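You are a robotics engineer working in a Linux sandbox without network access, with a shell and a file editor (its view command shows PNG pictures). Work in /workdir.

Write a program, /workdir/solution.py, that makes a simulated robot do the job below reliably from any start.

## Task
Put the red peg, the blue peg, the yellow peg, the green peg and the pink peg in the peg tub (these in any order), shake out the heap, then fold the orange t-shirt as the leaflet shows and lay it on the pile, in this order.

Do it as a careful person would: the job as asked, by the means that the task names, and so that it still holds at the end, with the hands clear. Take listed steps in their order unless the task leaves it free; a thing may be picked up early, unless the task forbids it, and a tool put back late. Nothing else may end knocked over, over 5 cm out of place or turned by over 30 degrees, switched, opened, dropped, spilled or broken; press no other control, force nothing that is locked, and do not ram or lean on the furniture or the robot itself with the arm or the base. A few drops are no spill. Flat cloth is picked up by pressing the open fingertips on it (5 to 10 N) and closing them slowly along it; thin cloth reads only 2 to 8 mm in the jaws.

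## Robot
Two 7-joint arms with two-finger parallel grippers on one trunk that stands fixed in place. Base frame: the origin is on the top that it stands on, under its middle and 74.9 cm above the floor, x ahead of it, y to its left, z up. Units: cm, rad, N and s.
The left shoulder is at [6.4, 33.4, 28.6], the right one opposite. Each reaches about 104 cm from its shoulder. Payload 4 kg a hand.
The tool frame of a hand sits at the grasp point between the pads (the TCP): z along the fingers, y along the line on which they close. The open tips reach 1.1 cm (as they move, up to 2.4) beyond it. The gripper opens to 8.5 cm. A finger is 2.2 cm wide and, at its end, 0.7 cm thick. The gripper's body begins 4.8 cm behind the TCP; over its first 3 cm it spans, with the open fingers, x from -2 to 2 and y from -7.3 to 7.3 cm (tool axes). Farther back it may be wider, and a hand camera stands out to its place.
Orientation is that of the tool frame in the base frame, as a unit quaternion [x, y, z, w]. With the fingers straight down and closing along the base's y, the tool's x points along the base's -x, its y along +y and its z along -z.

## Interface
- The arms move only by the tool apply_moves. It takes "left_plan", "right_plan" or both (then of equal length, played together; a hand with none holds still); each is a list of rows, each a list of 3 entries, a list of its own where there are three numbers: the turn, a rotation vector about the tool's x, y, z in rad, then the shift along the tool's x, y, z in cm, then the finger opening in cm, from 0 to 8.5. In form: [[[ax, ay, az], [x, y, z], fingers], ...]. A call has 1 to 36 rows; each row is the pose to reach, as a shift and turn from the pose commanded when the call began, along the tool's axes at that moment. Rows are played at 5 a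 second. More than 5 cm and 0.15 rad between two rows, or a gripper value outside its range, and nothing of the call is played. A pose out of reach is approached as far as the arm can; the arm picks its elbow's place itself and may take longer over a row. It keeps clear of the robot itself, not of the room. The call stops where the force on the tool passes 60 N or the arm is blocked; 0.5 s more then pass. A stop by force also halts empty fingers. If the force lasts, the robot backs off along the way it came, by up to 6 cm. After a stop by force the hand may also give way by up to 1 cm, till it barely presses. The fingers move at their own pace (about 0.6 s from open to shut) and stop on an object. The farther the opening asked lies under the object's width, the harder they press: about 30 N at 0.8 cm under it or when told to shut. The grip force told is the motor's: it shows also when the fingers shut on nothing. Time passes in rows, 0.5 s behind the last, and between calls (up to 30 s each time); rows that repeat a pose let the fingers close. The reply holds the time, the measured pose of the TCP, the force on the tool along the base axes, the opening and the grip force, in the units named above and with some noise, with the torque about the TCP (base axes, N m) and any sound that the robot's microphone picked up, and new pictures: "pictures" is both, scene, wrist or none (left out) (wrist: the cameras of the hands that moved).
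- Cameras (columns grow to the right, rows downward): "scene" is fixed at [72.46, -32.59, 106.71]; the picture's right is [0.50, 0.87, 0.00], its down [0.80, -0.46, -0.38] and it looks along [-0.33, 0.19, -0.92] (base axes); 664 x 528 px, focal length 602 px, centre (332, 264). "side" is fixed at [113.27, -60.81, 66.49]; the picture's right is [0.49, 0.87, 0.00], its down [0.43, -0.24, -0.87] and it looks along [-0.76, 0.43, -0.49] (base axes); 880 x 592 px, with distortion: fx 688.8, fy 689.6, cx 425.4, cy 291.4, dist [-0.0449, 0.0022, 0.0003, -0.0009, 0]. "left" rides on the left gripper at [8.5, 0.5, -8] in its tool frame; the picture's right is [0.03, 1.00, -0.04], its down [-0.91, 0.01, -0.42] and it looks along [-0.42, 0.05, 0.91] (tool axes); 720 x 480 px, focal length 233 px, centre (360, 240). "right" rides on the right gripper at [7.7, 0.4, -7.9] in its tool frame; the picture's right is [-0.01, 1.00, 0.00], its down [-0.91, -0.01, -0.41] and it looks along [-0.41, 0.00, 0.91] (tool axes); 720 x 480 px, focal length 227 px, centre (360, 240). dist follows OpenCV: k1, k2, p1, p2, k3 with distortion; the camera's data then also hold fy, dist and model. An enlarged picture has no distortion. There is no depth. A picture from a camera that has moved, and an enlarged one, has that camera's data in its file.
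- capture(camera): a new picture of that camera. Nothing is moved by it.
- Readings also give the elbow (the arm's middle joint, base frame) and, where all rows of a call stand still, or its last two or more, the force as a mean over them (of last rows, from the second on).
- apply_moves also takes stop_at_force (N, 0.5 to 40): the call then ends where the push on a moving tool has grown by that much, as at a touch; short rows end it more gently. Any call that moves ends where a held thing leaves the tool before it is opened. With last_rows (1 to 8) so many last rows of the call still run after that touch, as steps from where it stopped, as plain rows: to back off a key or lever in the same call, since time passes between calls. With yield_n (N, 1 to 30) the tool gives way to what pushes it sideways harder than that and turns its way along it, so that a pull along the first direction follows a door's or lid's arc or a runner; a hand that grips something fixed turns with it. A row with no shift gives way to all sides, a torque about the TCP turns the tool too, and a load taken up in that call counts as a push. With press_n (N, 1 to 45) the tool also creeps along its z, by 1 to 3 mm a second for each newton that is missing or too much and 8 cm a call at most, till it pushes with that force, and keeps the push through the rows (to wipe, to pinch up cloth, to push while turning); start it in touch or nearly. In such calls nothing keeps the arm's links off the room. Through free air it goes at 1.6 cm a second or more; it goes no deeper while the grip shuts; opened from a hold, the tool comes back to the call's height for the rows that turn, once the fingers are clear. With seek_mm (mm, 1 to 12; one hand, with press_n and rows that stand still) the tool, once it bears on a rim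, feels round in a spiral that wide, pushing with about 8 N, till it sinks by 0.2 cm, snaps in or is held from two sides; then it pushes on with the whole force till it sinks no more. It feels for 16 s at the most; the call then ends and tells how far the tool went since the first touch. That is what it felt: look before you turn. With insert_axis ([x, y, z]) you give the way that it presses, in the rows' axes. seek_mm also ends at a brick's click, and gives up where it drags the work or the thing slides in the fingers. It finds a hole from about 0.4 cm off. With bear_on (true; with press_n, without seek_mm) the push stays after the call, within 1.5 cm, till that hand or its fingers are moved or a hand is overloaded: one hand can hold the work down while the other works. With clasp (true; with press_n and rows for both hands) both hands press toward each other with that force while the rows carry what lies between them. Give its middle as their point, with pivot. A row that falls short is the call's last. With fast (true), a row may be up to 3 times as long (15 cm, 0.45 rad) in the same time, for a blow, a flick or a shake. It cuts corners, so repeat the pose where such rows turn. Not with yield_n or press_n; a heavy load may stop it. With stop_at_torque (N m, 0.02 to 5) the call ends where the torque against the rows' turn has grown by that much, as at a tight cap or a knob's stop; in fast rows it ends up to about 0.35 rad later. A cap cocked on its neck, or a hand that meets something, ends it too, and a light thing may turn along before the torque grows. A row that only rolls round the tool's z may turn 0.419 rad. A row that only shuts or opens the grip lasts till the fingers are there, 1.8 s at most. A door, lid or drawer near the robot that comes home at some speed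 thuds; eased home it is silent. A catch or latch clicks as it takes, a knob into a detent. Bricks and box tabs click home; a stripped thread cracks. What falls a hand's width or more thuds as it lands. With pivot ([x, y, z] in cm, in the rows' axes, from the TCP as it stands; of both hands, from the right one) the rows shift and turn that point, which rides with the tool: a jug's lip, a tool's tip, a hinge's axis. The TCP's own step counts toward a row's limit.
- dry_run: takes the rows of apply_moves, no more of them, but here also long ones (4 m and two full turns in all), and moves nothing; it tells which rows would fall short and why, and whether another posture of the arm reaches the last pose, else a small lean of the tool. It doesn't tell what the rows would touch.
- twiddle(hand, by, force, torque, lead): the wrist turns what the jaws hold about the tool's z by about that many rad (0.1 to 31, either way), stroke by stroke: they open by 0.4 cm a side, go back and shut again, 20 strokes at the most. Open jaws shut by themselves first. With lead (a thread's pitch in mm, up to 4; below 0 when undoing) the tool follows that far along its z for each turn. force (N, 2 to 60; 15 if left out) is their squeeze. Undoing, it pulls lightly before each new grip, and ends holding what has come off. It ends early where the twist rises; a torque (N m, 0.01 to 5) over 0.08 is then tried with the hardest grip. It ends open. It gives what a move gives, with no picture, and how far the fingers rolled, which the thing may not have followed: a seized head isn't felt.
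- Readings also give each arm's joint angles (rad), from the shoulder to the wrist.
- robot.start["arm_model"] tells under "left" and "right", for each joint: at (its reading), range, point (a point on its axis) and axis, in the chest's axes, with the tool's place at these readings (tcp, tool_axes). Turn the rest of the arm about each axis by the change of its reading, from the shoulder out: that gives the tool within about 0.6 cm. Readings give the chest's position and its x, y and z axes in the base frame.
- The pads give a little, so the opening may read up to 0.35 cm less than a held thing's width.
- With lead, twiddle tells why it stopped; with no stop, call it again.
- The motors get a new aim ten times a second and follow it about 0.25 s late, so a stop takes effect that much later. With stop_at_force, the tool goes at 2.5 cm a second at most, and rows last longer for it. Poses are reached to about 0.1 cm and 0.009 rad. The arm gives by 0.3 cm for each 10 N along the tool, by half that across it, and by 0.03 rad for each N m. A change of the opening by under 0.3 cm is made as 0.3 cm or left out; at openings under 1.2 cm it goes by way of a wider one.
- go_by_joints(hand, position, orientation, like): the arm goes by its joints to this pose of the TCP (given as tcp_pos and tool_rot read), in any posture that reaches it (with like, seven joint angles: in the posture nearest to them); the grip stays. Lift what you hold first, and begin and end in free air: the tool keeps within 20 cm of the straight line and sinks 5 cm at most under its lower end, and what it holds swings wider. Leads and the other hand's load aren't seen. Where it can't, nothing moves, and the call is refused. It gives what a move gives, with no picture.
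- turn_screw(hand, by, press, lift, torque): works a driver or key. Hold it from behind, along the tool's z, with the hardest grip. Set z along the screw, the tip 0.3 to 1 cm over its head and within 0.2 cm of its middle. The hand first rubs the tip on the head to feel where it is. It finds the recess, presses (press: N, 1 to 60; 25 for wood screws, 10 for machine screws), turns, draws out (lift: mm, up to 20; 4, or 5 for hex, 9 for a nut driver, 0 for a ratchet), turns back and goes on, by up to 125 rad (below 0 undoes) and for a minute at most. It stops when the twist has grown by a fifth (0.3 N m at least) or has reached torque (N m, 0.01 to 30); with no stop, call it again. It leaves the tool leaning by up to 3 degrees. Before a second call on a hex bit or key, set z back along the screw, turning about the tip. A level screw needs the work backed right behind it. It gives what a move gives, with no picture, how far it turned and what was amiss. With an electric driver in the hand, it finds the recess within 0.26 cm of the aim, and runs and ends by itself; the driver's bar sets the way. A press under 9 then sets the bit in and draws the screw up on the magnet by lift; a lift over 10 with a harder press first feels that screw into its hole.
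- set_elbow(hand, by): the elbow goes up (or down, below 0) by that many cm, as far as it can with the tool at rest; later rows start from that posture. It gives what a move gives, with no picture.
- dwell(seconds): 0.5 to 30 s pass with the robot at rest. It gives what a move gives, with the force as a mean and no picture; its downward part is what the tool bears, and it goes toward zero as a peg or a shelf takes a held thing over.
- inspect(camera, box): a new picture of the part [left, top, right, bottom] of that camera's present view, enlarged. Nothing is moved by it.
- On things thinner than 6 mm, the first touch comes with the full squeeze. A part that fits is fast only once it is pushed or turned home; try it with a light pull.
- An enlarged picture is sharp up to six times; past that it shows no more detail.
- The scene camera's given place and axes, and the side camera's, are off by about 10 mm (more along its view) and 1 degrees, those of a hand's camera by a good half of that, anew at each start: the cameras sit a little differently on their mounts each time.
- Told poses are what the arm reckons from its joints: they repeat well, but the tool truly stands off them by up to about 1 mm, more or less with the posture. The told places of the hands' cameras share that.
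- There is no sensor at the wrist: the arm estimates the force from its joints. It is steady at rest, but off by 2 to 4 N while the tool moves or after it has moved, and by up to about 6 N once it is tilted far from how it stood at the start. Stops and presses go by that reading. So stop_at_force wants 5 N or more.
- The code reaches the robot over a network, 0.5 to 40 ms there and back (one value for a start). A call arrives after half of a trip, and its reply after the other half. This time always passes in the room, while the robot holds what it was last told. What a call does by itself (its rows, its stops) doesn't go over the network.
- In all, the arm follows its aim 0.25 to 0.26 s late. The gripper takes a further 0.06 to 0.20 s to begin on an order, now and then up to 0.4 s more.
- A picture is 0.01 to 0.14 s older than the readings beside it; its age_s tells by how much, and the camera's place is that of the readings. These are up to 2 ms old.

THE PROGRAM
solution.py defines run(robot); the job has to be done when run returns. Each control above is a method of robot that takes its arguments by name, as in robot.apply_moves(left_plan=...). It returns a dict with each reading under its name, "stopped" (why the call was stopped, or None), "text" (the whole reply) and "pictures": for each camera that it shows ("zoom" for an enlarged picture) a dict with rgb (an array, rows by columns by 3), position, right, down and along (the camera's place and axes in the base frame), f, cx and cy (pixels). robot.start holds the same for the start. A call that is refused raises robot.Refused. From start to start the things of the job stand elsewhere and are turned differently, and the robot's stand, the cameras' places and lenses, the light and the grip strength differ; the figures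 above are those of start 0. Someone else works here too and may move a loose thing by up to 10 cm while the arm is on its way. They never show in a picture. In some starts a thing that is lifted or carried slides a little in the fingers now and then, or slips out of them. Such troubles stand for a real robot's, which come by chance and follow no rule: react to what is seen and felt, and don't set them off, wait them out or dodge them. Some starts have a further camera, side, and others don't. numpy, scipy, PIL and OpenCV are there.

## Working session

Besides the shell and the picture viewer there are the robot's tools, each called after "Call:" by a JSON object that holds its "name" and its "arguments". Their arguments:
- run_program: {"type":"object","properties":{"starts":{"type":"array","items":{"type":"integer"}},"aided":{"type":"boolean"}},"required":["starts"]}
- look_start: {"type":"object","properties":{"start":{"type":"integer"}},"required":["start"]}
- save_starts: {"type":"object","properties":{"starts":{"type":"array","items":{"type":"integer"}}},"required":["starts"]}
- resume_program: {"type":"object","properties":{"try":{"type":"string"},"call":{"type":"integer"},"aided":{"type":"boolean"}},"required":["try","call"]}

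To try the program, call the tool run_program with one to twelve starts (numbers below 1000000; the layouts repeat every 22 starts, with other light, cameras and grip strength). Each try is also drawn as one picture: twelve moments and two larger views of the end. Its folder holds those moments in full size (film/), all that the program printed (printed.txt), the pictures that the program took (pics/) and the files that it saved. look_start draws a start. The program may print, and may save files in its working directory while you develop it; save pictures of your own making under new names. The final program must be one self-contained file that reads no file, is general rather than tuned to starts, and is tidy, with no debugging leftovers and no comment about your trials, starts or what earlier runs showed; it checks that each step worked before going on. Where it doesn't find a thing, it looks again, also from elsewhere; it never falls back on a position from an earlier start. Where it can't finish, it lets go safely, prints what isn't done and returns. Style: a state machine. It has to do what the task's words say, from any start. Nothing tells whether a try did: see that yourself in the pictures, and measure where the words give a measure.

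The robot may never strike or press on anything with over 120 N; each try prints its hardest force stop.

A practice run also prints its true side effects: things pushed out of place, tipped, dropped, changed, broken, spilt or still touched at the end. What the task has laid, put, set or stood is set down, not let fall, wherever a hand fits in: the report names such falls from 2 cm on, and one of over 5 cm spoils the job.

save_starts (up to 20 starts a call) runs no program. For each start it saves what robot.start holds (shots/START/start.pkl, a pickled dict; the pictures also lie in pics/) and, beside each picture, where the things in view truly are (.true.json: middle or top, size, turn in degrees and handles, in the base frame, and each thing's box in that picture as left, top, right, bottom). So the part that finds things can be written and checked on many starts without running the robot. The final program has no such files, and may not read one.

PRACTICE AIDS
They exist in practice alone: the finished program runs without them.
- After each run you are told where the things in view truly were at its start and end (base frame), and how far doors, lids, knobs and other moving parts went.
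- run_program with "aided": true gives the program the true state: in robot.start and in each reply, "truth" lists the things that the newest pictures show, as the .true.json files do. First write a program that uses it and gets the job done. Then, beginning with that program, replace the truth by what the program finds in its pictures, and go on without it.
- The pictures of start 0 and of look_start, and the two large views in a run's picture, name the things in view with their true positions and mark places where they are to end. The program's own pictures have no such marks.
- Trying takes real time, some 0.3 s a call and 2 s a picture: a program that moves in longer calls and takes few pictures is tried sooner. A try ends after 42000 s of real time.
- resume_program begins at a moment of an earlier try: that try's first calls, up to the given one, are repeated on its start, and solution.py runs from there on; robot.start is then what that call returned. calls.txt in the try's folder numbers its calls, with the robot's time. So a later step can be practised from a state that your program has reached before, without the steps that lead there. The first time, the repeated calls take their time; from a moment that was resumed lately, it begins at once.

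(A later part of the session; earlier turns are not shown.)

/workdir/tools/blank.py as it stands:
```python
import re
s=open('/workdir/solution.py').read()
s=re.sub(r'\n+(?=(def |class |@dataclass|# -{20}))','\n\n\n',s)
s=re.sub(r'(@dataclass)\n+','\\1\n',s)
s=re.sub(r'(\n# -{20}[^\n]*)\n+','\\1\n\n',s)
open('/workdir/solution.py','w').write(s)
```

View /workdir/view/b.png

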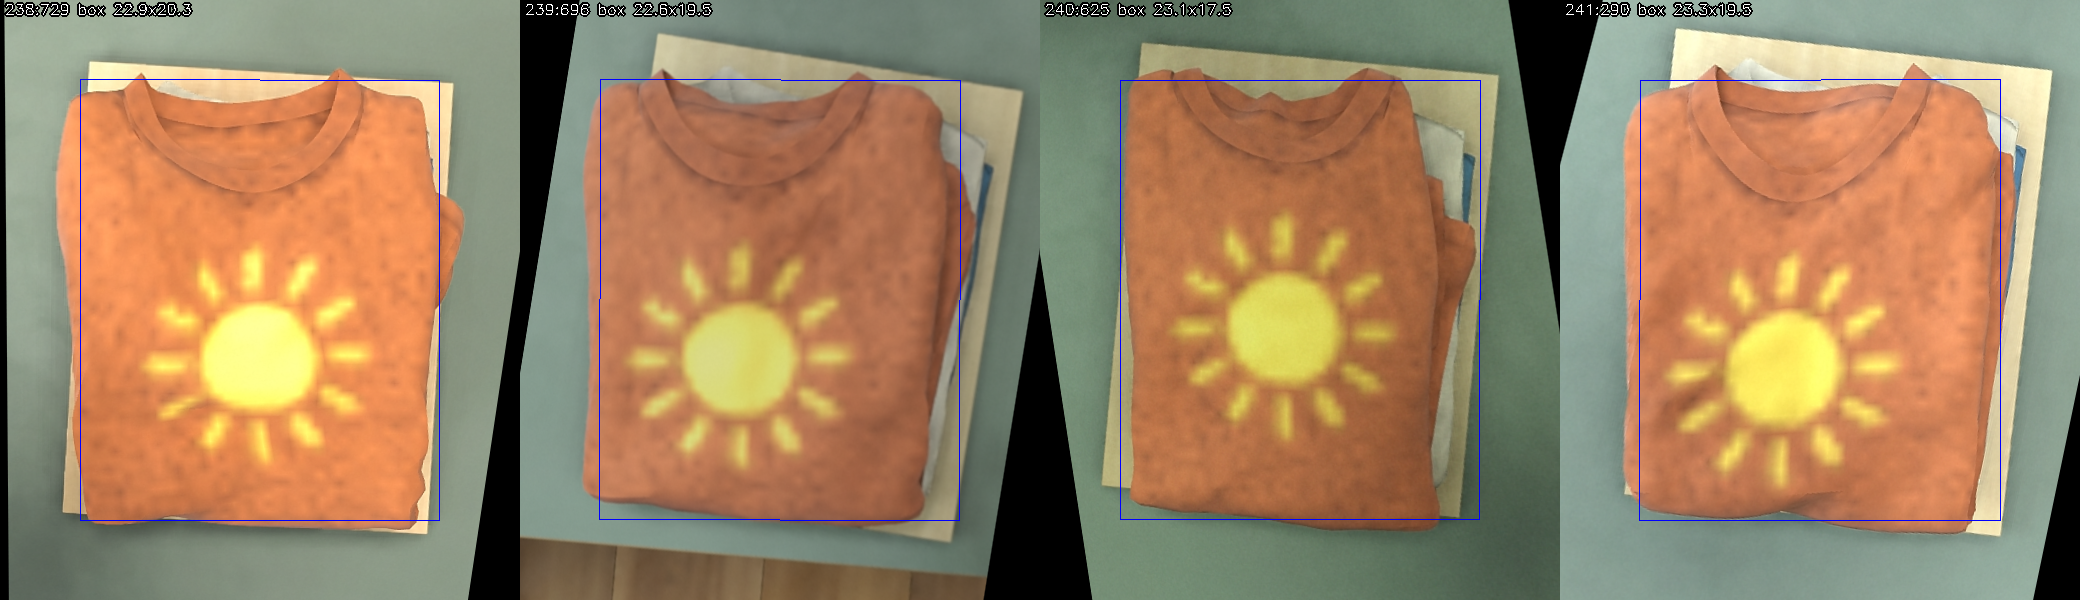

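```bash
cd /workdir && cat dev/src/70_fold.py
```

```text
    # ---- folding

    def fold_sides(self):
        """Fold each side over by its hem corner and by its sleeve's seam, so that the sleeve lies back on it."""
        cloth, shirt, frame = self.cloth, self.shirt, self.frame
        self.done("shake out the heap")
        self.visits["lay"] = self.visits["tuck"] = 0
        if not self.again("fold", FOLDINGS + 1):
            return self.give_up
        foot = np.mean([shirt.edge(frame.world((5, 0)), side * frame.left) for side in (1, -1)], 0)
        axis = unit(frame.world(shirt.collar(frame).mean(0)) - foot)
        self.frame = frame = Frame(foot - 5 * axis, float(angle_of(axis)))
        for k, side in enumerate((1, -1)):
            shirt, inward = self.see_shirt() if k else shirt, -side * frame.left
            sleeve = min(17.0, side * frame.local(shirt.edge(frame.world((33, 0)), -inward))[1] - 1.3)
            seam = Spot(frame.world((33, side * sleeve)), inward, 3.0)
            hem = self.corner_spot(shirt.corners(frame, deg(135))[k], frame.ahead, inward)
            folds = []
            for spot, crease, stroke in ((cloth.level_spot(seam), 8.8, 1.0), (hem, 8.45, 3.2)):
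                ahead, left = frame.local(spot.bite)
                folds.append(Fold(spot, frame.world((ahead, 2 * side * crease - left)), 1.5, stroke))
            together, singly = cloth.folders(folds), [cloth.folders([fold]) for fold in folds]
            for _, work in [together] if together[0] < singly[0][0] + singly[1][0] + 10 else singly:
                cloth.fold(work)
        return self.fold_hem

    def fold_hem(self):
        """Check the strip that the sides have left, and fold its hem up to the collar."""
        self.fallback = self.fold_hem
        shirt = self.see_shirt()
        frame, size = shirt.rectangle(self.frame.angle)
        if size[0] < FOLDED[0] + 4:
            return self.check_packet
        self.measures = dict(length=size[0], width=size[1], out=shirt.sticks_out(frame, size), off=self.frame.local(frame.origin)[1], **{f"w{v}": norm(shirt.edge(frame.world((v - 21, 0)), frame.left) - shirt.edge(frame.world((v - 21, 0)), -frame.left)) for v in (3, 20, 35)})  # DEV
        if self.overhang().max() > 0 and self.again("tuck", 3):
            return self.tuck
        if not (self.good_enough(abs(size[1] - FOLDED[1]) - 2.2, NECK[0] - 2.5 - size[0], shirt.sticks_out(frame, size) - 2.5)
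                and self.again("fold the hem", 9)):
            return self.shake_out
        crease, folds = size[0] / 2 - FOLDED[0] - 0.8, []
        for side in (1, -1):
            spot = self.cloth.level_spot(Spot(shirt.rear_corner(frame, side) + 0.9 * frame.ahead, frame.ahead, 3.8, deg(30), 0.1))
            ahead, left = frame.local(spot.bite)
            folds.append(Fold(spot, frame.world((2 * crease - ahead, left)), 2.2, 4.5))
        self.cloth.fold(self.cloth.folders(folds)[1])
        self.frame = frame
        self.laid = frame.world([(-4, 13), (25, 13), (25, -13), (-4, -13)])
        return self.check_packet

    def overhang(self):
        """How much too far each point of the strip's outline lies from its middle line or from its side."""
        outline, (strip, size) = self.shirt.outline, self.shirt.rectangle(self.frame.angle)
        return np.maximum(np.abs(self.frame.local(outline)[:, 1]) - FOLDED[1] / 2 - 1.6,
                          np.abs(strip.local(outline)[:, 1]) - size[1] / 2 - 1.3)

    def tuck(self):
        """Fold in what still stands out at a side of the strip."""
        frame = self.frame
        ahead, left = frame.local(self.shirt.outline[np.argmax(self.overhang())])
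        side = np.sign(left)
        spot = self.cloth.level_spot(Spot(frame.world((ahead, left - 0.8 * side)), -side * frame.left, 3.0))
        target = frame.world((ahead, side * np.clip(17.0 - abs(left), 1.0, 5.5)))
        self.cloth.fold(self.cloth.folders([Fold(spot, target, 2.2, 2.5)])[1])
        return self.fold_hem

    def good_enough(self, *excesses):
        """Whether no measure is over its limit; the last attempt at folding is judged less strictly."""
        return max(excesses) < (0.0 if self.visits["fold"] < FOLDINGS else 1.5)

    def check_packet(self):
        """Check the folded shirt, wherever it lies."""
        self.fallback = self.check_packet
        shirt = self.see_shirt(0.8)
        if self.on_pile().mean() > 0.1:
            return self.check_pile
        self.cover, self.pile.top = None, PILE_TOP
        self.frame, size = shirt.rectangle(self.frame.angle)
        self.measures = dict(length=size[0], width=size[1], out=shirt.sticks_out(self.frame, size), fill=shirt.area / size.prod())  # DEV
        neat = self.good_enough(*np.abs(size - FOLDED) - 2.2, shirt.sticks_out(self.frame, size) - 1.6)
        if neat and not shirt.face_up:
            return self.fetch_pile if self.again("fetch the pile", 9) else self.give_up
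        self.after_pile = self.shake_out
        return self.return_pile

    # ---- the pile

    def on_pile(self):
        """Which of the shirt's points lie over the pile."""
        return (np.abs(self.room.pile.local(self.shirt.points)) < np.divide(PILE, 2)).all(1)

    def see_pile(self):
        """Find the pile, by the t-shirt if that covers it, and the board under it."""
        def under_shirt(view, room, near):
            shirt = Shirt(view, room, Grid(near, (60, 60), 0.25), PILE_TOP + 1.2)
            return shirt.found and Frame(shirt.centre, shirt.rectangle(near.angle - self.cover.angle)[0].angle).placed(self.cover)

        tray = self.pile
        view = self.see_tray(tray, under_shirt if self.cover else find_pile)
        tray.board = tray.frame.seen(find_pile_board(view, self.room, tray.frame.placed(tray.board), tray.top))
        return tray.frame

    def closed_end(self, side):
        """The spots at which the hands take the folded shirt."""
        return {hand: Spot(self.shirt.rear_corner(self.frame, SIDE[hand] * side) + self.frame.ahead, self.frame.ahead,
                           5.5, deg(15), 0.1, deg(12), 0.62) for hand in HANDS}

    def carry(self, spots, pile):
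        """The ways of the hands that lift the folded shirt by its closed end and lay it on a pile, turned over."""
        left, right = (spots[hand].bite for hand in HANDS)
        middle, angle, span, ahead = (left + right) / 2, float(angle_of(left - right)), norm(left - right), self.frame.ahead
        side, table = -np.sign(across(ahead) @ (left - right)), self.room.table
        stops = [(xyz(middle + v * ahead, table + z), angle, span) for v, z in ((0, 0), (4.5, 8), (13, 19), (14, 30))]
        shorter, aside = FOLDED[0] - np.ptp(self.shirt.outline @ ahead), -self.frame.local(middle)[1]
        slant = 0.5 * wrap(self.frame.angle + math.pi / 2 - angle, math.pi)
        lane = Frame(pile.world((shorter / 2 + 0.2, aside + 8 * slant)), pile.angle + slant)
        stops += [(xyz(lane.world((v, 0)), table + PILE_TOP + z), lane.angle + side * math.pi / 2, span - 0.2) for v, z in LAY_ON_PILE]
        (lifted, *_), (arrived, final, _) = stops[3:5]
        if lifted[0] + arrived[0] < 50:
            stops.insert(4, (np.r_[27.0, (lifted + arrived)[1:] / 2], np.mean(uncrossed(np.r_[angle, final])), span))
        ways = self.cloth.abreast(*stops)
        for left, right in zip(*ways.values()):
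            for way in (left, right):
                way.jaws, way.slack, way.rigid = angle_of(left.at - right.at) + math.pi / 2, deg(15), 25.0
                way.cant, way.lean = deg(16 if way.at[2] < table + PILE_TOP + 2 else 48), np.zeros(2)
        return ways

    def carrying(self, pile):
        """The cost of laying the folded shirt on the pile in that frame, and the hands' side there."""
        choices = []
        with self.room.as_if(pile=pile):
            for side in (1, -1):
                spots = self.closed_end(-side)
                _, worst, total = self.arms.plan({hand: [self.cloth.over_spot(spots[hand], 0.0), *path]
                                                  for hand, path in self.carry(spots, pile).items()}, from_here=False)
                choices.append((worst + 0.3 * total, side))
        return min(choices)

    def fetch_pile(self):
        """Slide the pile to where both hands can lay the shirt on it, if they can't where it stands."""
        pile = self.see_pile()
        stands = sorted(((cost + self.carrying(stand)[0] + 8 * sum(stand.near(tried) for tried in self.stands_tried), stand)
                         for cost, stand, _ in self.layout.pile_stands(7, walk(self.shirt.outline, 5.0)[0])),
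                        key=lambda stand: stand[0])
        least, stand = np.inf, pile
        for cost, other in stands:
            if cost < least and not other.near(pile):
                cost += 1.5 * self.pile.plan(other)[0]
            if cost < least:
                least, stand = cost, other
        self.stands_tried.append(stand)
        if not stand.near(pile):
            self.pile.slide(stand)
            if not self.see_pile().near(stand, 2.5, deg(8)):
                return self.check_packet
        return self.lay_on_pile

    def lay_on_pile(self):
        """Lift the folded shirt by its closed end and lay it down the other way, so that it is turned over."""
        cloth, pile = self.cloth, self.room.pile
        self.frame = self.see_shirt(0.8).rectangle(self.frame.angle)[0]
        spots = self.closed_end(-self.carrying(pile)[1])
        ways = self.carry(spots, pile)
        cloth.pinch(spots, ways, 15.0)
        self.laid = pile.corners((32, 28))
        carry, lay = ({hand: path[part] for hand, path in ways.items()} for part in np.s_[:-5, -5:])
        self.arms.go(carry, lay, pace=(3.0, 0.12), hold=2)
        cloth.check_held(HANDS)
        cloth.lay(lay, 4.5, GENTLE)
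        self.stands_tried, self.visits["straighten"] = [], 0
        return self.check_pile

    def check_pile(self):
        """Check that the shirt lies neatly on the pile, with its edges on the pile's and its collar on top, in the middle.

        The leaflet's limits hold at first; they widen to the task's as the attempts are used up.
        """
        pile, shirt = self.room.pile, self.see_shirt(PILE_TOP + 1.2)
        frame, size = shirt.rectangle(pile.angle)
        self.cover, self.pile.top = Frame(shirt.centre, frame.angle).seen(pile), FULL_PILE_TOP - 1
        off_edges = np.abs(pile.local(frame.corners(size)) - pile.local(pile.corners(PILE))).max()
        off_middle = abs(shirt.neckline(frame)[:, 1].mean())
        self.measures = dict(collar=off_middle, length=size[0], width=size[1], dv=pile.local(frame.origin)[0], du=pile.local(frame.origin)[1], turn=math.degrees(frame.angle - pile.angle), edges=off_edges, out=shirt.sticks_out(frame, size), pull=self.collar_pull()[0], nu=shirt.neckline(pile)[:, 1].mean(), nv=shirt.neckline(pile)[:, 0].mean())  # DEV
        excess = max(*np.abs(size - FOLDED - (0.3, 0.0)) - 1.7, off_edges - 1.95, shirt.sticks_out(frame, size) - 1.05)
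        square = shirt.area > 0.81 * shirt.grid.rectangle(shirt.mask)[1].prod()
        neat = shirt.face_up and square and excess < np.interp(self.visits["fold"], (1, FOLDINGS - 1), (0.0, 0.45))
        may_refold = self.visits["fold"] < FOLDINGS
        mendable = shirt.face_up and off_edges < 5 and 0.7 < self.collar_pull()[0] < (4.5 if may_refold else 7.0)
        if mendable and not (neat and off_middle < 1.85) and self.again("straighten", 3):
            return self.straighten
        if neat and off_middle < 2.3:
            self.done("fold the t-shirt", "lay it neatly on the pile")
        elif may_refold and self.again("take back", 6):
            return self.take_back
        self.after_pile = self.return_board
        return self.return_pile

    def collar_pull(self):
        """How far a tip of the collar wants to be pulled outward or ahead, on which side, and its shift on the pile."""
        shifts = COLLAR_ON_PILE - self.shirt.neckline(self.room.pile)
        return max((norm(over(shift * (1, side))), side, shift) for side, shift in zip((1, -1), shifts))

    def straighten(self):
        """Draw the shirt's upper half into line by one shoulder, and draw out the crease that this leaves by the other."""
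        _, side, shift = self.collar_pull()
        self.pull_shoulder(side, np.array([max(shift[0], -0.8), 0.85 * shift[1]]))
        if abs(shift[1]) > 2:
            short = (COLLAR_ON_PILE - self.see_shirt(PILE_TOP + 1.2).neckline(self.room.pile))[int(side > 0), 0]
            self.pull_shoulder(-side, np.array([np.clip(short + 0.7, 0.3, 0.35 * abs(shift[1])), 0.0]))
        return self.check_pile

    def pull_shoulder(self, side, shift):
        cloth, pile = self.cloth, self.room.pile
        left, right = pile.world(self.shirt.neckline(pile))
        neck = Frame((left + right) / 2, angle_of(left - right) - math.pi / 2)
        spot = Spot(self.shirt.nearest(neck.world((-0.9, 6.6 * side))) - 0.9 * neck.ahead, -neck.ahead, 3.0, deg(30))
        start, level = pile.local(spot.bite), self.room.table + PILE_TOP
        ways = [Way(xyz(pile.world(start + share * shift + (ahead, 0)), level + height), 0.0, neck.angle,
                    deg(45), deg(56), deg(48), rigid=5.0)
                for share, ahead, height in ((0.2, -0.3, 4.5), (1.1, -0.3, 4.5), (1, 0, 1), (1, 2.5, 1))]
        hand = min(HANDS, key=lambda h: self.arms.cost({h: [cloth.over_spot(spot, 0.0), *ways]}))
        cloth.pinch({hand: spot}, {hand: ways}, 15.0)
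        cloth.lay({hand: ways}, 3.0, (1.5, 0.1))

    def take_back(self):
        """Lift the shirt off the pile and put it down where it was folded, to begin anew."""
        arms, cloth, room = self.arms, self.cloth, self.room
        points = self.shirt.points[self.shirt.grid.depth(self.shirt.mask)[self.shirt.mask] > 3]
        spot = Spot(points[np.argmin(norm(points - room.pile.origin))], room.pile.ahead, 5.0, thickness=0.2)
        spot = cloth.level_spot(spot, self.shirt.centre)
        ways = [Way(xyz(xy, room.table + z)) for xy, z in ((spot.at, 42), (self.frame.origin, 42), (self.frame.origin, 6))]
        hand = min(HANDS, key=lambda h: arms.cost({h: [cloth.over_spot(spot, 0.0), *ways]}))
        cloth.pinch({hand: spot}, {hand: ways}, 18.0)
        self.laid = self.frame.corners((36, 36))
        arms.go({hand: ways})
        cloth.check_held([hand])
        cloth.let_go([hand], 5.5)
        return self.check_packet

    def return_pile(self):
        self.fallback = self.return_pile
        return self.put_back(self.pile, self.see_pile, self.after_pile)

    def return_board(self):
        self.fallback = self.return_board
        return self.put_back(self.board, self.see_board, self.stop)

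    def put_back(self, tray, see, then):
        """Slide a board back to where it stood, and see that it stands there."""
        step = f"put the {tray.name} back in its place"
        if tray.home and self.again(step, 5):
            see()
            if not tray.is_home(min(2.0 + 0.5 * self.visits[step], 3.5)):
                tray.slide_home()
                return self.fallback
        elif not tray.is_home(3.5):
            self.undone.append(step)
        self.visits[step], self.fallback = 0, then
        return then
```

```bash
cd /workdir && cat dev/src/00_head.py dev/src/40_cloth.py
```

```text
"""Put the pegs in their tub, shake out the orange t-shirt, fold it and lay it on the pile.

Lengths are in cm and angles in rad, in the robot's base frame. Job, at the end of the
file, is the state machine; Arms plans and plays its moves; Room and Shirt hold what the
pictures show.
"""
import itertools
import math
from contextlib import contextmanager
from dataclasses import dataclass, field, replace
from functools import partial

import cv2
import numpy as np
from scipy import ndimage
from scipy.optimize import least_squares
from scipy.spatial import cKDTree
from scipy.spatial.transform import Rotation

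HANDS = ("left", "right")
SIDE = {"left": 1, "right": -1}
OTHER = {"left": "right", "right": "left"}
UP = np.array([0.0, 0.0, 1.0])
deg = math.radians


class Trouble(Exception):
    """A step did not go as planned."""


def norm(v):
    return np.linalg.norm(v, axis=-1)


def unit(v):
    v = np.asarray(v, float)
    return v / np.maximum(norm(v), 1e-9)[..., None]


def along(angle):
    return np.stack([np.cos(angle), np.sin(angle)], -1)


def angle_of(v):
    v = np.asarray(v, float)
    return np.arctan2(v[..., 1], v[..., 0])


def across(v):
    """The level direction a quarter turn to the left of v."""
    v = np.asarray(v, float)
    return np.stack([-v[..., 1], v[..., 0]], -1)


def wrap(angle, period=2 * math.pi):
    return (angle + period / 2) % period - period / 2


def over(value, limit=0.0):
    return np.maximum(value - limit, 0.0)


def xyz(xy, z):
    xy = np.asarray(xy, float)[..., :2]
    return np.concatenate([xy, np.broadcast_to(z, xy.shape[:-1])[..., None]], -1)


@dataclass
class Frame:
    """A place on the table with a direction; local points are (ahead, to the left)."""
    origin: np.ndarray
    angle: float

    @property
    def ahead(self):
        return along(self.angle)

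    @property
    def left(self):
        return across(self.ahead)

    def world(self, local):
        return self.origin + np.asarray(local, float) @ np.array([self.ahead, self.left])

    def local(self, world):
        return (np.asarray(world, float) - self.origin) @ np.array([self.ahead, self.left]).T

    def seen(self, other):
        """Another frame in local terms."""
        return Frame(self.local(other.origin), wrap(other.angle - self.angle))

    def placed(self, local):
        """The frame that a local one stands for."""
        return Frame(self.world(local.origin), self.angle + local.angle)

    def near(self, other, distance=1.5, turn=deg(5)):
        return norm(self.origin - other.origin) < distance and abs(wrap(self.angle - other.angle)) < turn

    def corners(self, size):
        return self.world(np.array([[1, 1], [1, -1], [-1, -1], [-1, 1]]) * np.asarray(size) / 2)


# ---------------------------------------------------------------- handling cloth

def uncrossed(angle):
    """The direction from the right hand to the left one, counted so that the arms don't cross on the way to another."""
    return math.pi / 2 + wrap(angle - math.pi / 2)


@dataclass
class Fold:
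    """A spot of the cloth, where and how high it is to be let go, and how far the open fingers then stroke on."""
    spot: Spot
    target: np.ndarray
    height: float
    stroke: float


class Cloth:
    """Pinches, lifts, shakes and lays cloth."""

    def __init__(self, arms, room):
        self.arms, self.room = arms, room

    def holds(self, hand, least=0.0):
        return self.arms.grip[hand] == 0 and self.arms.opening(hand) > max(least, 0.08)

    def check_held(self, hands):
        if not all(map(self.holds, hands)):
            raise Trouble("the cloth left the fingers")

    def finger_levels(self, spot):
        """What each open finger would come down on at a spot; where it has no room, that counts as endlessly high."""
        room = self.room
        corners = np.array([[spot.at + side * reach * spot.inward + edge * across(spot.inward) for edge in (-1.3, 1.3)
                             for reach in (spot.opening / 2, spot.opening / 2 + 1)] for side in (1, -1)])
        free = room.grid.at(room.top, corners) & (norm(corners[..., None, :] - POSTS).min(-1) > 6.0)
        for frame, size in ((room.tub, TUB), (room.leaflet, LEAFLET)):
            free &= (np.abs(frame.local(corners)) > np.add(size, 2) / 2).any(-1)
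        return np.where(free, room.surface(corners), np.inf).max(1)

    def level_spot(self, spot, toward=None):
        """The spot, moved inward or toward a point as far as is needed for both fingers to stand on one level."""
        for shift in np.arange(0, 4.6, 0.5):
            moved = replace(spot, at=spot.at + shift * (spot.inward if toward is None else unit(toward - spot.at)))
            first, second = self.finger_levels(moved)
            if first == second < np.inf:
                any_way = (self.finger_levels(replace(moved, inward=across(spot.inward))) == first).all()
                return moved if any_way else replace(moved, slack=min(spot.slack, deg(15)))
        return spot

    def over_spot(self, spot, height):
        level = np.nan_to_num(self.finger_levels(spot), posinf=self.room.surface(spot.at)).max()
        return Way(xyz(spot.at, level + spot.thickness + height), spot.opening, float(angle_of(spot.inward)), spot.slack,
                   scoop=spot.scoop * spot.inward)

    def pinch(self, spots, then, clearance=12.0):
        """Press the open fingertips on each spot and close them along the cloth."""
        arms = self.arms
        if any(np.isinf(self.finger_levels(spot)).any() for spot in spots.values()):
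            raise Trouble("the fingers have no room there")
        presses = {hand: self.over_spot(spot, 0.15) for hand, spot in spots.items()}
        arms.travel({hand: self.over_spot(spot, 5.0) for hand, spot in spots.items()}, clearance,
                    {hand: [presses[hand]] + then[hand] for hand in spots})
        arms.go({hand: [way] for hand, way in presses.items()}, then, pace=(1.8, 0.1), hold=1)
        pressed = {hand: np.r_[spots[hand].at, max(way.at[2], arms.tip(hand)[2] - 0.3), arms.pose(hand)[3:]]
                   for hand, way in presses.items()}
        for attempt in range(3):
            shut = {}
            for hand, pose in pressed.items():
                jaws = across(along(pose[3]))
                slide = 0.3 * pose[6] * (jaws @ spots[hand].inward) * jaws
                shut[hand] = [pose + [*slide, -0.3 - 0.25 * over(pose[4:6] @ along(pose[3])), 0, 0, 0, -pose[6]]]
            arms.play(shut)
            pressed = {hand: pose + [*(0.7 * spots[hand].inward), -0.25 * (arms.force(hand)[2] < 12), 0, 0, 0, 0.5]
                       for hand, pose in pressed.items() if not self.holds(hand, spots[hand].least * (attempt < 2))}
            if not pressed:
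                return
            if attempt < 2:
                arms.play({hand: [pose + [0, 0, 2, 0, 0, 0, 0]] * 3 + [pose] * 2 for hand, pose in pressed.items()})
        raise Trouble("the fingers closed on nothing")

    def let_go(self, hands, opening=4.0, strokes=None):
        """Open the fingers, stroke on with them to turn the pinched edge over if `strokes` tells so, and lift them."""
        arms = self.arms
        arms.nudge({hand: 0.1 * UP for hand in hands}, grip=opening)
        ends = {hand: Way(arms.tip(hand) + xyz(strokes[hand] if strokes else (0, 0), 0.0), opening, arms.pose(hand)[3] + math.pi / 2,
                          tilt=deg(63), cant=deg(56), lean=arms.pose(hand)[4:6]) for hand in hands}
        if strokes:
            arms.go({hand: [end] for hand, end in ends.items()}, pace=(1.6, 0.1))
        arms.go({hand: [replace(end, at=end.at + 7 * UP, slack=deg(15))] for hand, end in ends.items()})

    def swing(self, fold):
        """The ways of a pinched edge as it is folded over; the last one is the end of the stroke."""
        spot, target, room = fold.spot, fold.target, self.room
        start, level, landing = spot.bite, room.surface(spot.at), room.surface(target) + fold.height
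        t = np.array([0.17, 0.35, 0.55, 0.78, 1.0])
        share = 0.3 * (1 - np.cos(math.pi * t)) + 0.4 * t
        arc = xyz(start + share[:, None] * (target - start),
                  level + share * (landing - level) + (0.36 * norm(target - start) + 0.5) * np.sin(math.pi * t))
        return [Way(point, 0.0, float(angle_of(spot.inward)), min(spot.slack + deg(15), deg(90)), deg(56), deg(48), rigid=2.0)
                for point in (*arc, xyz(target + self.free_stroke(target, spot.inward, fold.stroke), landing))]

    def free_stroke(self, start, direction, most):
        """As much of a stroke as keeps the fingers off the things on the table."""
        lengths = np.arange(0, most + 0.1, 0.5)
        free = self.room.grid.at(self.room.clear, start[:2] + (lengths[:, None] + 2.0) * direction) > 2.0
        return lengths[np.logical_and.accumulate(free)].max(initial=0.0) * direction

    def folders(self, folds):
        """The cost of making these folds at once, and which hand is to make which."""
        choices = []
        for hands in itertools.permutations(HANDS, len(folds)):
            ways = {hand: [self.over_spot(fold.spot, 0.0), *self.swing(fold)[2::3]] for hand, fold in zip(hands, folds)}
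            choices.append((self.arms.cost(ways), dict(zip(hands, folds))))
        return min(choices, key=lambda choice: choice[0])

    def fold(self, folds):
        ways = {hand: self.swing(fold) for hand, fold in folds.items()}
        self.pinch({hand: fold.spot for hand, fold in folds.items()}, ways)
        self.lay(ways, 3.5, (3.2, 0.13))

    def lay(self, ways, opening, pace=STEADY):
        """Carry the cloth through all ways but the last, let go of it and stroke on to the last."""
        self.arms.go({hand: path[:-1] for hand, path in ways.items()}, {hand: path[-1:] for hand, path in ways.items()}, pace=pace)
        self.check_held(ways)
        self.let_go(ways, opening, {hand: path[-1].at - path[-2].at for hand, path in ways.items()})

    def line(self):
        """The middle of the two hands, the direction from the right to the left one, and their distance."""
        left, right = (self.arms.tip(hand) for hand in HANDS)
        return (left + right) / 2, float(angle_of(left - right)), float(norm(left - right))

    @staticmethod
    def abreast(start, *stops):
        """Both hands' ways through stops given like `line`, with the arms never crossing."""
        stops = [np.r_[middle, uncrossed(angle), span] for middle, angle, span in (start, *stops)]
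        ways = {hand: [] for hand in HANDS}
        for a, b in zip(stops, stops[1:]):
            count = max(1, math.ceil(norm(b[:3] - a[:3]) / 22), math.ceil(abs(b[3] - a[3]) / deg(25)))
            for stop, hand in itertools.product(np.linspace(a, b, count + 1)[1:], HANDS):
                ways[hand].append(Way(stop[:3] + SIDE[hand] * xyz(along(stop[3]) * stop[4] / 2, 0.0), turn=(b[3] - a[3]) / count))
        return ways

    def stretch(self, widest):
        """Draw the hands apart till the cloth is taut."""
        middle, angle, span = self.line()
        if widest > span + 1:
            self.arms.go(self.abreast(self.line(), (middle, angle, widest)), pace=(1.2, 0.1), stop_at_force=6)
        self.check_held(HANDS)
        return self.line()[2] - 1.2

    def shake(self, hands, direction, size, times):
        beat = size * np.array([[*direction, -1.0], [*direction, -1.0], [0, 0, 0], [0, 0, 0]])
        self.arms.nudge({hand: np.tile(beat, (times, 1)) for hand in hands}, pace=(14.0, 0.44))
        self.check_held(hands)


STAND_OFF, CLASP = 2.8, 14


@dataclass
class Tray:
    """A board with a load, which is slid over the table between the flat sides of the shut fingers."""
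    arms: Arms
    name: str                   # the names of its own frame and of its load's in the room
    load: str
    size: tuple
    load_size: tuple
    top: float
    board: Frame = field(default_factory=lambda: Frame(np.zeros(2), 0.0))       # in its own frame
    home: Frame = None
    came_from: Frame = None

    @property
    def frame(self):
        return getattr(self.arms.room, self.name)

    def things(self, frame):
        """Its own frame and its load's if it stood in that frame, or nowhere if that is None."""
        return {self.load: frame and frame.placed(self.frame.seen(getattr(self.arms.room, self.load))), self.name: frame}

    def stands_at(self, frame):
        for name, thing in self.things(frame).items():
            setattr(self.arms.room, name, thing)
        self.arms.room.update()

    def holds(self):
        """The pairs of points, in its own frame, at which the left and the right hand could clasp the board."""
        for axis, side, offset in itertools.product((0, 1), (1, -1), (-1, 0, 1)):
            out, beside = np.eye(2)[axis], np.eye(2)[1 - axis]
            reach = offset * min(self.size[1 - axis] / 2 - 3.5, 9.5)
            yield self.board.world(reach * beside + np.outer([side, -side], out) * (self.size[axis] / 2 + 1.0))

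    def on_the_way(self, shift, turn, share):
        """Where the board is, and its angle, after a share of a slide, which bows away from the robot."""
        bow = np.minimum(np.abs(shift), (7.0, 0.0)) / 2 * math.sin(math.pi * share)
        return self.frame.origin + share * shift + bow, self.frame.angle + share * turn

    def stands(self, avoid=()):
        """Places round the board's, and the cost of sliding it to each without meeting certain points."""
        x, y, turn = (a.ravel() for a in np.mgrid[-42:43:3, -42:43:3, -90:91:15])
        start = Places(self.frame.origin, self.frame.angle)
        halfway, stands = (Places(*self.on_the_way(np.c_[x, y], np.radians(turn), share)) for share in (0.5, 1))
        outline, room = Frame(np.zeros(2), 0.0).corners(np.add(self.size, 4)), self.arms.room
        cost = 0.4 * np.min([sum(pair_strain(p.at(left + out * (left - right)), p.at(right + out * (right - left)))
                                 for p in (start, stands) for out in (0, 0.45)) for left, right in self.holds()], 0)
        with room.as_if(**self.things(None)):
            cost += 2 * sum(places.crowding(room, outline, (4.0, 4.0)) for places in (stands, halfway))
        cost += 0.3 * over(2.5, np.min([room.grid.at(room.inland, stands.at(corner)) for corner in outline], 0))
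        cost += 3 * over(8.0, room.grid.at(room.inland, stands.at(self.frame.local(getattr(room, self.load).origin))))
        cost += 10 * over(18.0, stands.origin[:, 0])
        cost += 100 * (np.minimum(stands.gap(self.size, avoid), halfway.gap(self.size, avoid)) < 2.5)
        return stands, np.where(np.hypot(x, y) + np.abs(turn) > 0, cost + 1.0 + 0.03 * np.hypot(x, y) + 0.025 * np.abs(turn), 0)

    def ways(self, hold, frames, gap=0.0, height=0.05):
        out, turns = unit(hold[0] - hold[1]), np.diff([frame.angle for frame in (frames[0], *frames)])
        return {hand: [Way(xyz(frame.world(point + SIDE[hand] * gap * out), self.arms.room.table + height), 0.0,
                           frame.angle + angle_of(out) + math.pi / 2, deg(15), deg(6), deg(56), turn=turn, lean=np.zeros(2),
                           beside=(self.things(frame)[self.load], self.load_size, self.top), rigid=2.0 * (gap < STAND_OFF))
                       for frame, turn in zip(frames, turns)] for hand, point in zip(HANDS, hold)}

    def above(self, hold, frame):
        return {hand: replace(path[0], tilt=deg(42)) for hand, path in self.ways(hold, [frame], STAND_OFF, 10.5).items()}

    def plan(self, goal):
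        """The cost of sliding the board to a goal, the best hold for it and the frames on the way."""
        room, start, costs = self.arms.room, self.frame, []
        shift, turn = goal.origin - start.origin, wrap(goal.angle - start.angle)
        frames = [Frame(*self.on_the_way(shift, turn, share))
                  for share in np.linspace(0, 1, 2 + int(max(abs(turn) / deg(12), norm(shift) / 7)))]
        likely = sorted(self.holds(), key=lambda hold: sum(pair_strain(*xyz(f.world(hold), 0.0)) for f in (start, goal)))
        with room.as_if(**self.things(None)):
            level = room.grid.depth(room.floor + room.heights == 0)
            for hold in likely[:4]:
                first, slide, last = self.above(hold, start), self.ways(hold, frames, 1.5), self.above(hold, frames[-1])
                ways = {hand: [first[hand], *slide[hand], last[hand]] for hand in HANDS}
                spare = room.grid.at(level, np.array([way.at for path in ways.values() for way in path])).min()
                costs.append(self.arms.plan(ways, False)[1] + 4 * over(2.5, spare))
        return min(costs), likely[np.argmin(costs)], frames

    def slide(self, goal):
        arms = self.arms
        _, hold, frames = self.plan(goal)
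        self.home, self.came_from = self.home or self.frame, self.frame
        beside, onward = self.ways(hold, frames[:1], STAND_OFF), self.ways(hold, frames, 0.5)
        with arms.room.as_if(**self.things(None)):
            arms.travel(self.above(hold, self.frame), 16.0, {hand: beside[hand] + onward[hand] for hand in HANDS})
            arms.go(beside, onward, pace=GENTLE)
            poses = arms.plan(onward)[0]
            arms.play({hand: path[:1] for hand, path in poses.items()}, (1.2, 0.1))
            arms.play({hand: path[:1] for hand, path in poses.items()}, hold=4, clasp=True, press_n=CLASP)
            clasped = self.feel(hold, self.frame.angle)
            for k, frame in enumerate(frames[1:], 1):
                clasped = clasped and self.push(hold, frame, {hand: path[k] for hand, path in poses.items()})
            outward = unit(np.subtract(*self.frame.world(hold)))
            arms.nudge({hand: xyz(2.3 * SIDE[hand] * outward, 0.6) for hand in HANDS}, pace=GENTLE)
            beside = self.ways(hold, [self.frame], STAND_OFF, 0.6)
            arms.go({hand: [*beside[hand], way] for hand, way in self.above(hold, self.frame).items()})
        if not clasped:
            raise Trouble("the hands did not hold the board")

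    def push(self, hold, frame, poses):
        """Slide the clasped board a short way, with the fingertips just on the table; returns whether they are still on it."""
        arms, ends = self.arms, {}
        turned = unit(np.subtract(*frame.world(hold))) - unit(np.subtract(*self.frame.world(hold)))
        for hand, pose in poses.items():
            tip = arms.tip(hand)
            sink = max(np.clip(0.03 * (7 - arms.force(hand)[2]), -0.4, 0.2), min(1.5 * (tip[2] - pose[2] - 0.15), 0.5))
            give = 0.35 * SIDE[hand] * turned @ along(azimuth(hand, tip))       # an arm that is pushed outward rises
            end = np.r_[frame.world(self.frame.local(tip[:2])), tip[2] - sink - give, pose[3:]]
            ends[hand] = [arms.pose(hand) - [0, 0, sink, 0, 0, 0, 0], end]
        try:
            arms.play(ends, (1.4, 0.06), hold=1, clasp=True, press_n=CLASP)
            for hand in HANDS:
                arms.raise_elbow(hand)
        finally:
            clasped = self.feel(hold, frame.angle)
        return clasped

    def feel(self, hold, angle):
        """Note where the board stands between the hands, turned to about that angle; returns whether they are on it."""
        left, right = ((tcp + 2.0 * axes[:, 2])[:2] for tcp, axes in map(self.arms.tool, HANDS))
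        angle += wrap(angle_of(left - right) - angle_of(hold[0] - hold[1]) - angle)
        self.stands_at(Frame(Frame((left + right) / 2, angle).world(-hold.mean(0)), angle))
        return abs(norm(left - right) - norm(hold[0] - hold[1])) < 1.8

    def home_stand(self):
        """Where the board and a load that has shifted on it are as near to their first places as both can be."""
        return self.home.placed(Frame(-self.board.origin / 2, -self.board.angle / 2))

    def slide_home(self):
        """Slide the board back to where it stood, or only turn it if it has more than one hold's turn to go."""
        turn = self.frame.seen(self.home_stand()).angle
        self.slide(self.home_stand() if abs(turn) < deg(100) else replace(self.frame, angle=self.frame.angle + turn / 2))

    def is_home(self, within):
        return not self.home or self.frame.near(self.home_stand(), within, deg(4 * within))
```

```bash
cd /workdir && grep -n -i "limit at 60" -B14 -A4 runs/056_start240/calls.txt | cut -c1-260; cat tools/calls.py | head -30; cat tools/zs.py
```

```text
import sys,re
run,s=sys.argv[1:3]; a,b=map(int,sys.argv[3:5])
L=open(f'/workdir/runs/{int(run):03d}_start{s}/calls.txt').read().split('\n')
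print(' | '.join(l.replace('apply_moves','m').replace(' s ',' ') for l in L[a-1:b]))
"""zs.py run:start:pic ... raw pictures of final-build runs"""
import sys; sys.path.insert(0,'/workdir/tools')
from pk import *
ims=[]; W=int(os.environ.get('W',280))
for a in sys.argv[1:]:
    r,s,cs=a.split(':')
    for c in cs.split(','):
        f=glob.glob(f'/workdir/runs/{int(r):03d}_start{s}/pics/{int(c):03d}_*.png')[0]; i=cv2.imread(f)[...,::-1]
        k=min(W/i.shape[1],W*0.8/i.shape[0]); im=cv2.resize(i,None,fx=k,fy=k,interpolation=cv2.INTER_AREA); label(im,f'{s}:{c}'); ims.append(im)
sheet(ims,'/workdir/view/a.png',int(os.environ.get('N',6)))
```

```bash
cd /workdir && head -5 runs/056_start240/calls.txt; grep -n -v -E "apply_moves *$|inspect|capture" runs/056_start240/calls.txt | head -40; ls runs/056_start240/pics/*.png | xargs -n1 basename | tr '\n' ' '; ls dev dev/*.py tools; cat build.sh; cat dev/cap3.py
```

```text
1 1.2 s apply_moves
2 9.8 s go_by_joints
3 18.6 s go_by_joints
4 18.6 s capture
5 18.6 s capture
2:2 9.8 s go_by_joints
3:3 18.6 s go_by_joints
13:13 31.7 s set_elbow
14:14 34.1 s set_elbow
18:18 43.0 s set_elbow
98:98 176.5 s set_elbow
128:128 247.7 s dwell
137:137 267.6 s set_elbow
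221:221 455.6 s set_elbow
235:235 477.5 s set_elbow
239:239 484.3 s dwell
248:248 505.2 s set_elbow
252:252 512.3 s dwell
261:261 531.8 s set_elbow
265:265 540.1 s dwell
290:290 606.8 s set_elbow
294:294 617.0 s set_elbow
344:344 727.0 s set_elbow
355:355 748.9 s set_elbow
356:356 750.2 s set_elbow
369:369 788.2 s set_elbow
391:391 850.5 s set_elbow
392:392 852.5 s go_by_joints
396:396 861.7 s set_elbow
397:397 869.8 s go_by_joints
430:430 936.3 s set_elbow
464:464 1000.5 s set_elbow
468:468 1007.3 s dwell
491:491 1058.2 s dwell
516:516 1118.5 s set_elbow
517:517 1119.6 s set_elbow
554:554 1208.9 s set_elbow
563:563 1238.2 s set_elbow
564:564 1239.8 s go_by_joints
568:568 1243.9 s set_elbow
569:569 1253.2 s go_by_joints
572:572 1260.1 s set_elbow
000_left.png 000_right.png 000_scene.png 000_side.png 006_left.png 007_right.png 009_left.png 010_right.png 013_left.png 014_right.png 025_left.png 027_right.png 036_right.png 043_left.png 046_right.png 054_right.png 062_left.png 064_right.png 073_right.png 081_left.png 083_right.png 092_right.png 099_left.png 102_right.png 110_right.png 117_left.png 119_left.png 135_left.png 138_right.png 139_zoom.png 151_right.png 152_zoom.png 165_right.png 166_zoom.png 180_right.png 181_zoom.png 196_left.png 197_zoom.png 211_left.png 212_zoom.png 233_left.png 234_zoom.png 247_left.png 248_zoom.png 258_left.png 259_zoom.png 270_left.png 271_zoom.png 273_left.png 274_zoom.png 287_right.png 288_zoom.png 301_right.png 302_zoom.png 317_right.png 319_right.png 320_zoom.png 336_left.png 337_zoom.png 351_left.png 352_zoom.png 365_left.png 366_zoom.png 379_left.png 380_zoom.png 390_left.png 391_zoom.png 401_left.png 402_zoom.png 414_right.png 415_zoom.png 417_left.png 429_left.png 431_right.png 432_zoom.png 445_left.png 446_zoom.png 459_left.png 460_zoom.png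 470_left.png 471_zoom.png 480_left.png 481_zoom.png 491_left.png 492_zoom.png 494_left.png 504_left.png 506_right.png 507_zoom.png 515_right.png 517_zoom.png 529_right.png 530_zoom.png 540_right.png 541_zoom.png 555_right.png 556_zoom.png 570_left.png 571_zoom.png 582_left.png 583_zoom.png 592_left.png 593_zoom.png 603_right.png 604_zoom.png 606_left.png 608_right.png 609_zoom.png 624_left.png 625_zoom.png 629_left.png 632_left.png 644_left.png dev/aid1.py
dev/base0.py
dev/bed.py
dev/cap.py
dev/cap2.py
dev/cap3.py
dev/diag.py
dev/e1.py
dev/e10.py
dev/e11.py
dev/e12.py
dev/e13.py
dev/e14.py
dev/e15.py
dev/e16.py
dev/e17.py
dev/e18.py
dev/e19.py
dev/e2.py
dev/e20.py
dev/e3.py
dev/e4.py
dev/e5.py
dev/e6.py
dev/e7.py
dev/e8.py
dev/e8b.py
dev/e9.py
dev/hang.py
dev/hooks.py
dev/style.py
dev/upto_pegs.py

dev:
aid1.py
base0.py
bed.py
cap.py
cap2.py
cap3.py
diag.py
e1.py
e10.py
e11.py
e12.py
e13.py
e14.py
e15.py
e16.py
e17.py
e18.py
e19.py
e2.py
e20.py
e3.py
e4.py
e5.py
e6.py
e7.py
e8.py
e8b.py
e9.py
hang.py
hooks.py
rooms
src
style.py
upto_pegs.py

tools:
bed.py
blank.py
boardcheck.py
calls.py
cam.py
carry.py
chain.py
cl.sh
colours.py
dbg.py
dry.py
ed.py
ends.py
expo.py
fake.py
fan.py
final.py
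gain.py
gaps.py
last.py
layreg.py
lays.py
lb.py
leaf.py
lg.py
mkrooms.py
montage.py
moved.py
mr.py
names.py
neck.py
outl.py
ov.py
pegcheck.py
percheck.py
pick.py
pilecheck.py
piles.py
pinches.py
pk.py
raw.py
rebuild.py
regress.py
rep.sh
seat.py
seq.py
skew.py
skew2.py
slides.py
slip.py
st.sh
state.py
strips.py
styles.py
surv.py
survp.py
swjump.py
tmp.py
tones.py
tr.py
truth.py
tubdbg.py
tubreg.py
widths.py
zs.py
#!/bin/sh
cd /workdir
if [ "$1" = final ]; then cat dev/src/*.py | grep -v '# DEV' > solution.py; python3 tools/blank.py; else cat dev/src/[0-8]*.py $EXTRA dev/src/90_tail.py dev/hooks.py $AFTER > solution.py; fi
python3 -c "import ast;ast.parse(open('/workdir/solution.py').read())"; wc -l solution.py
python3 tools/names.py


# ======== development cap
_logged2 = Arms.call
def _capped(self, control, **kw):
    if _S["t"] > 850: raise RuntimeError("CAP")
    return _logged2(self, control, **kw)
Arms.call = _capped
```

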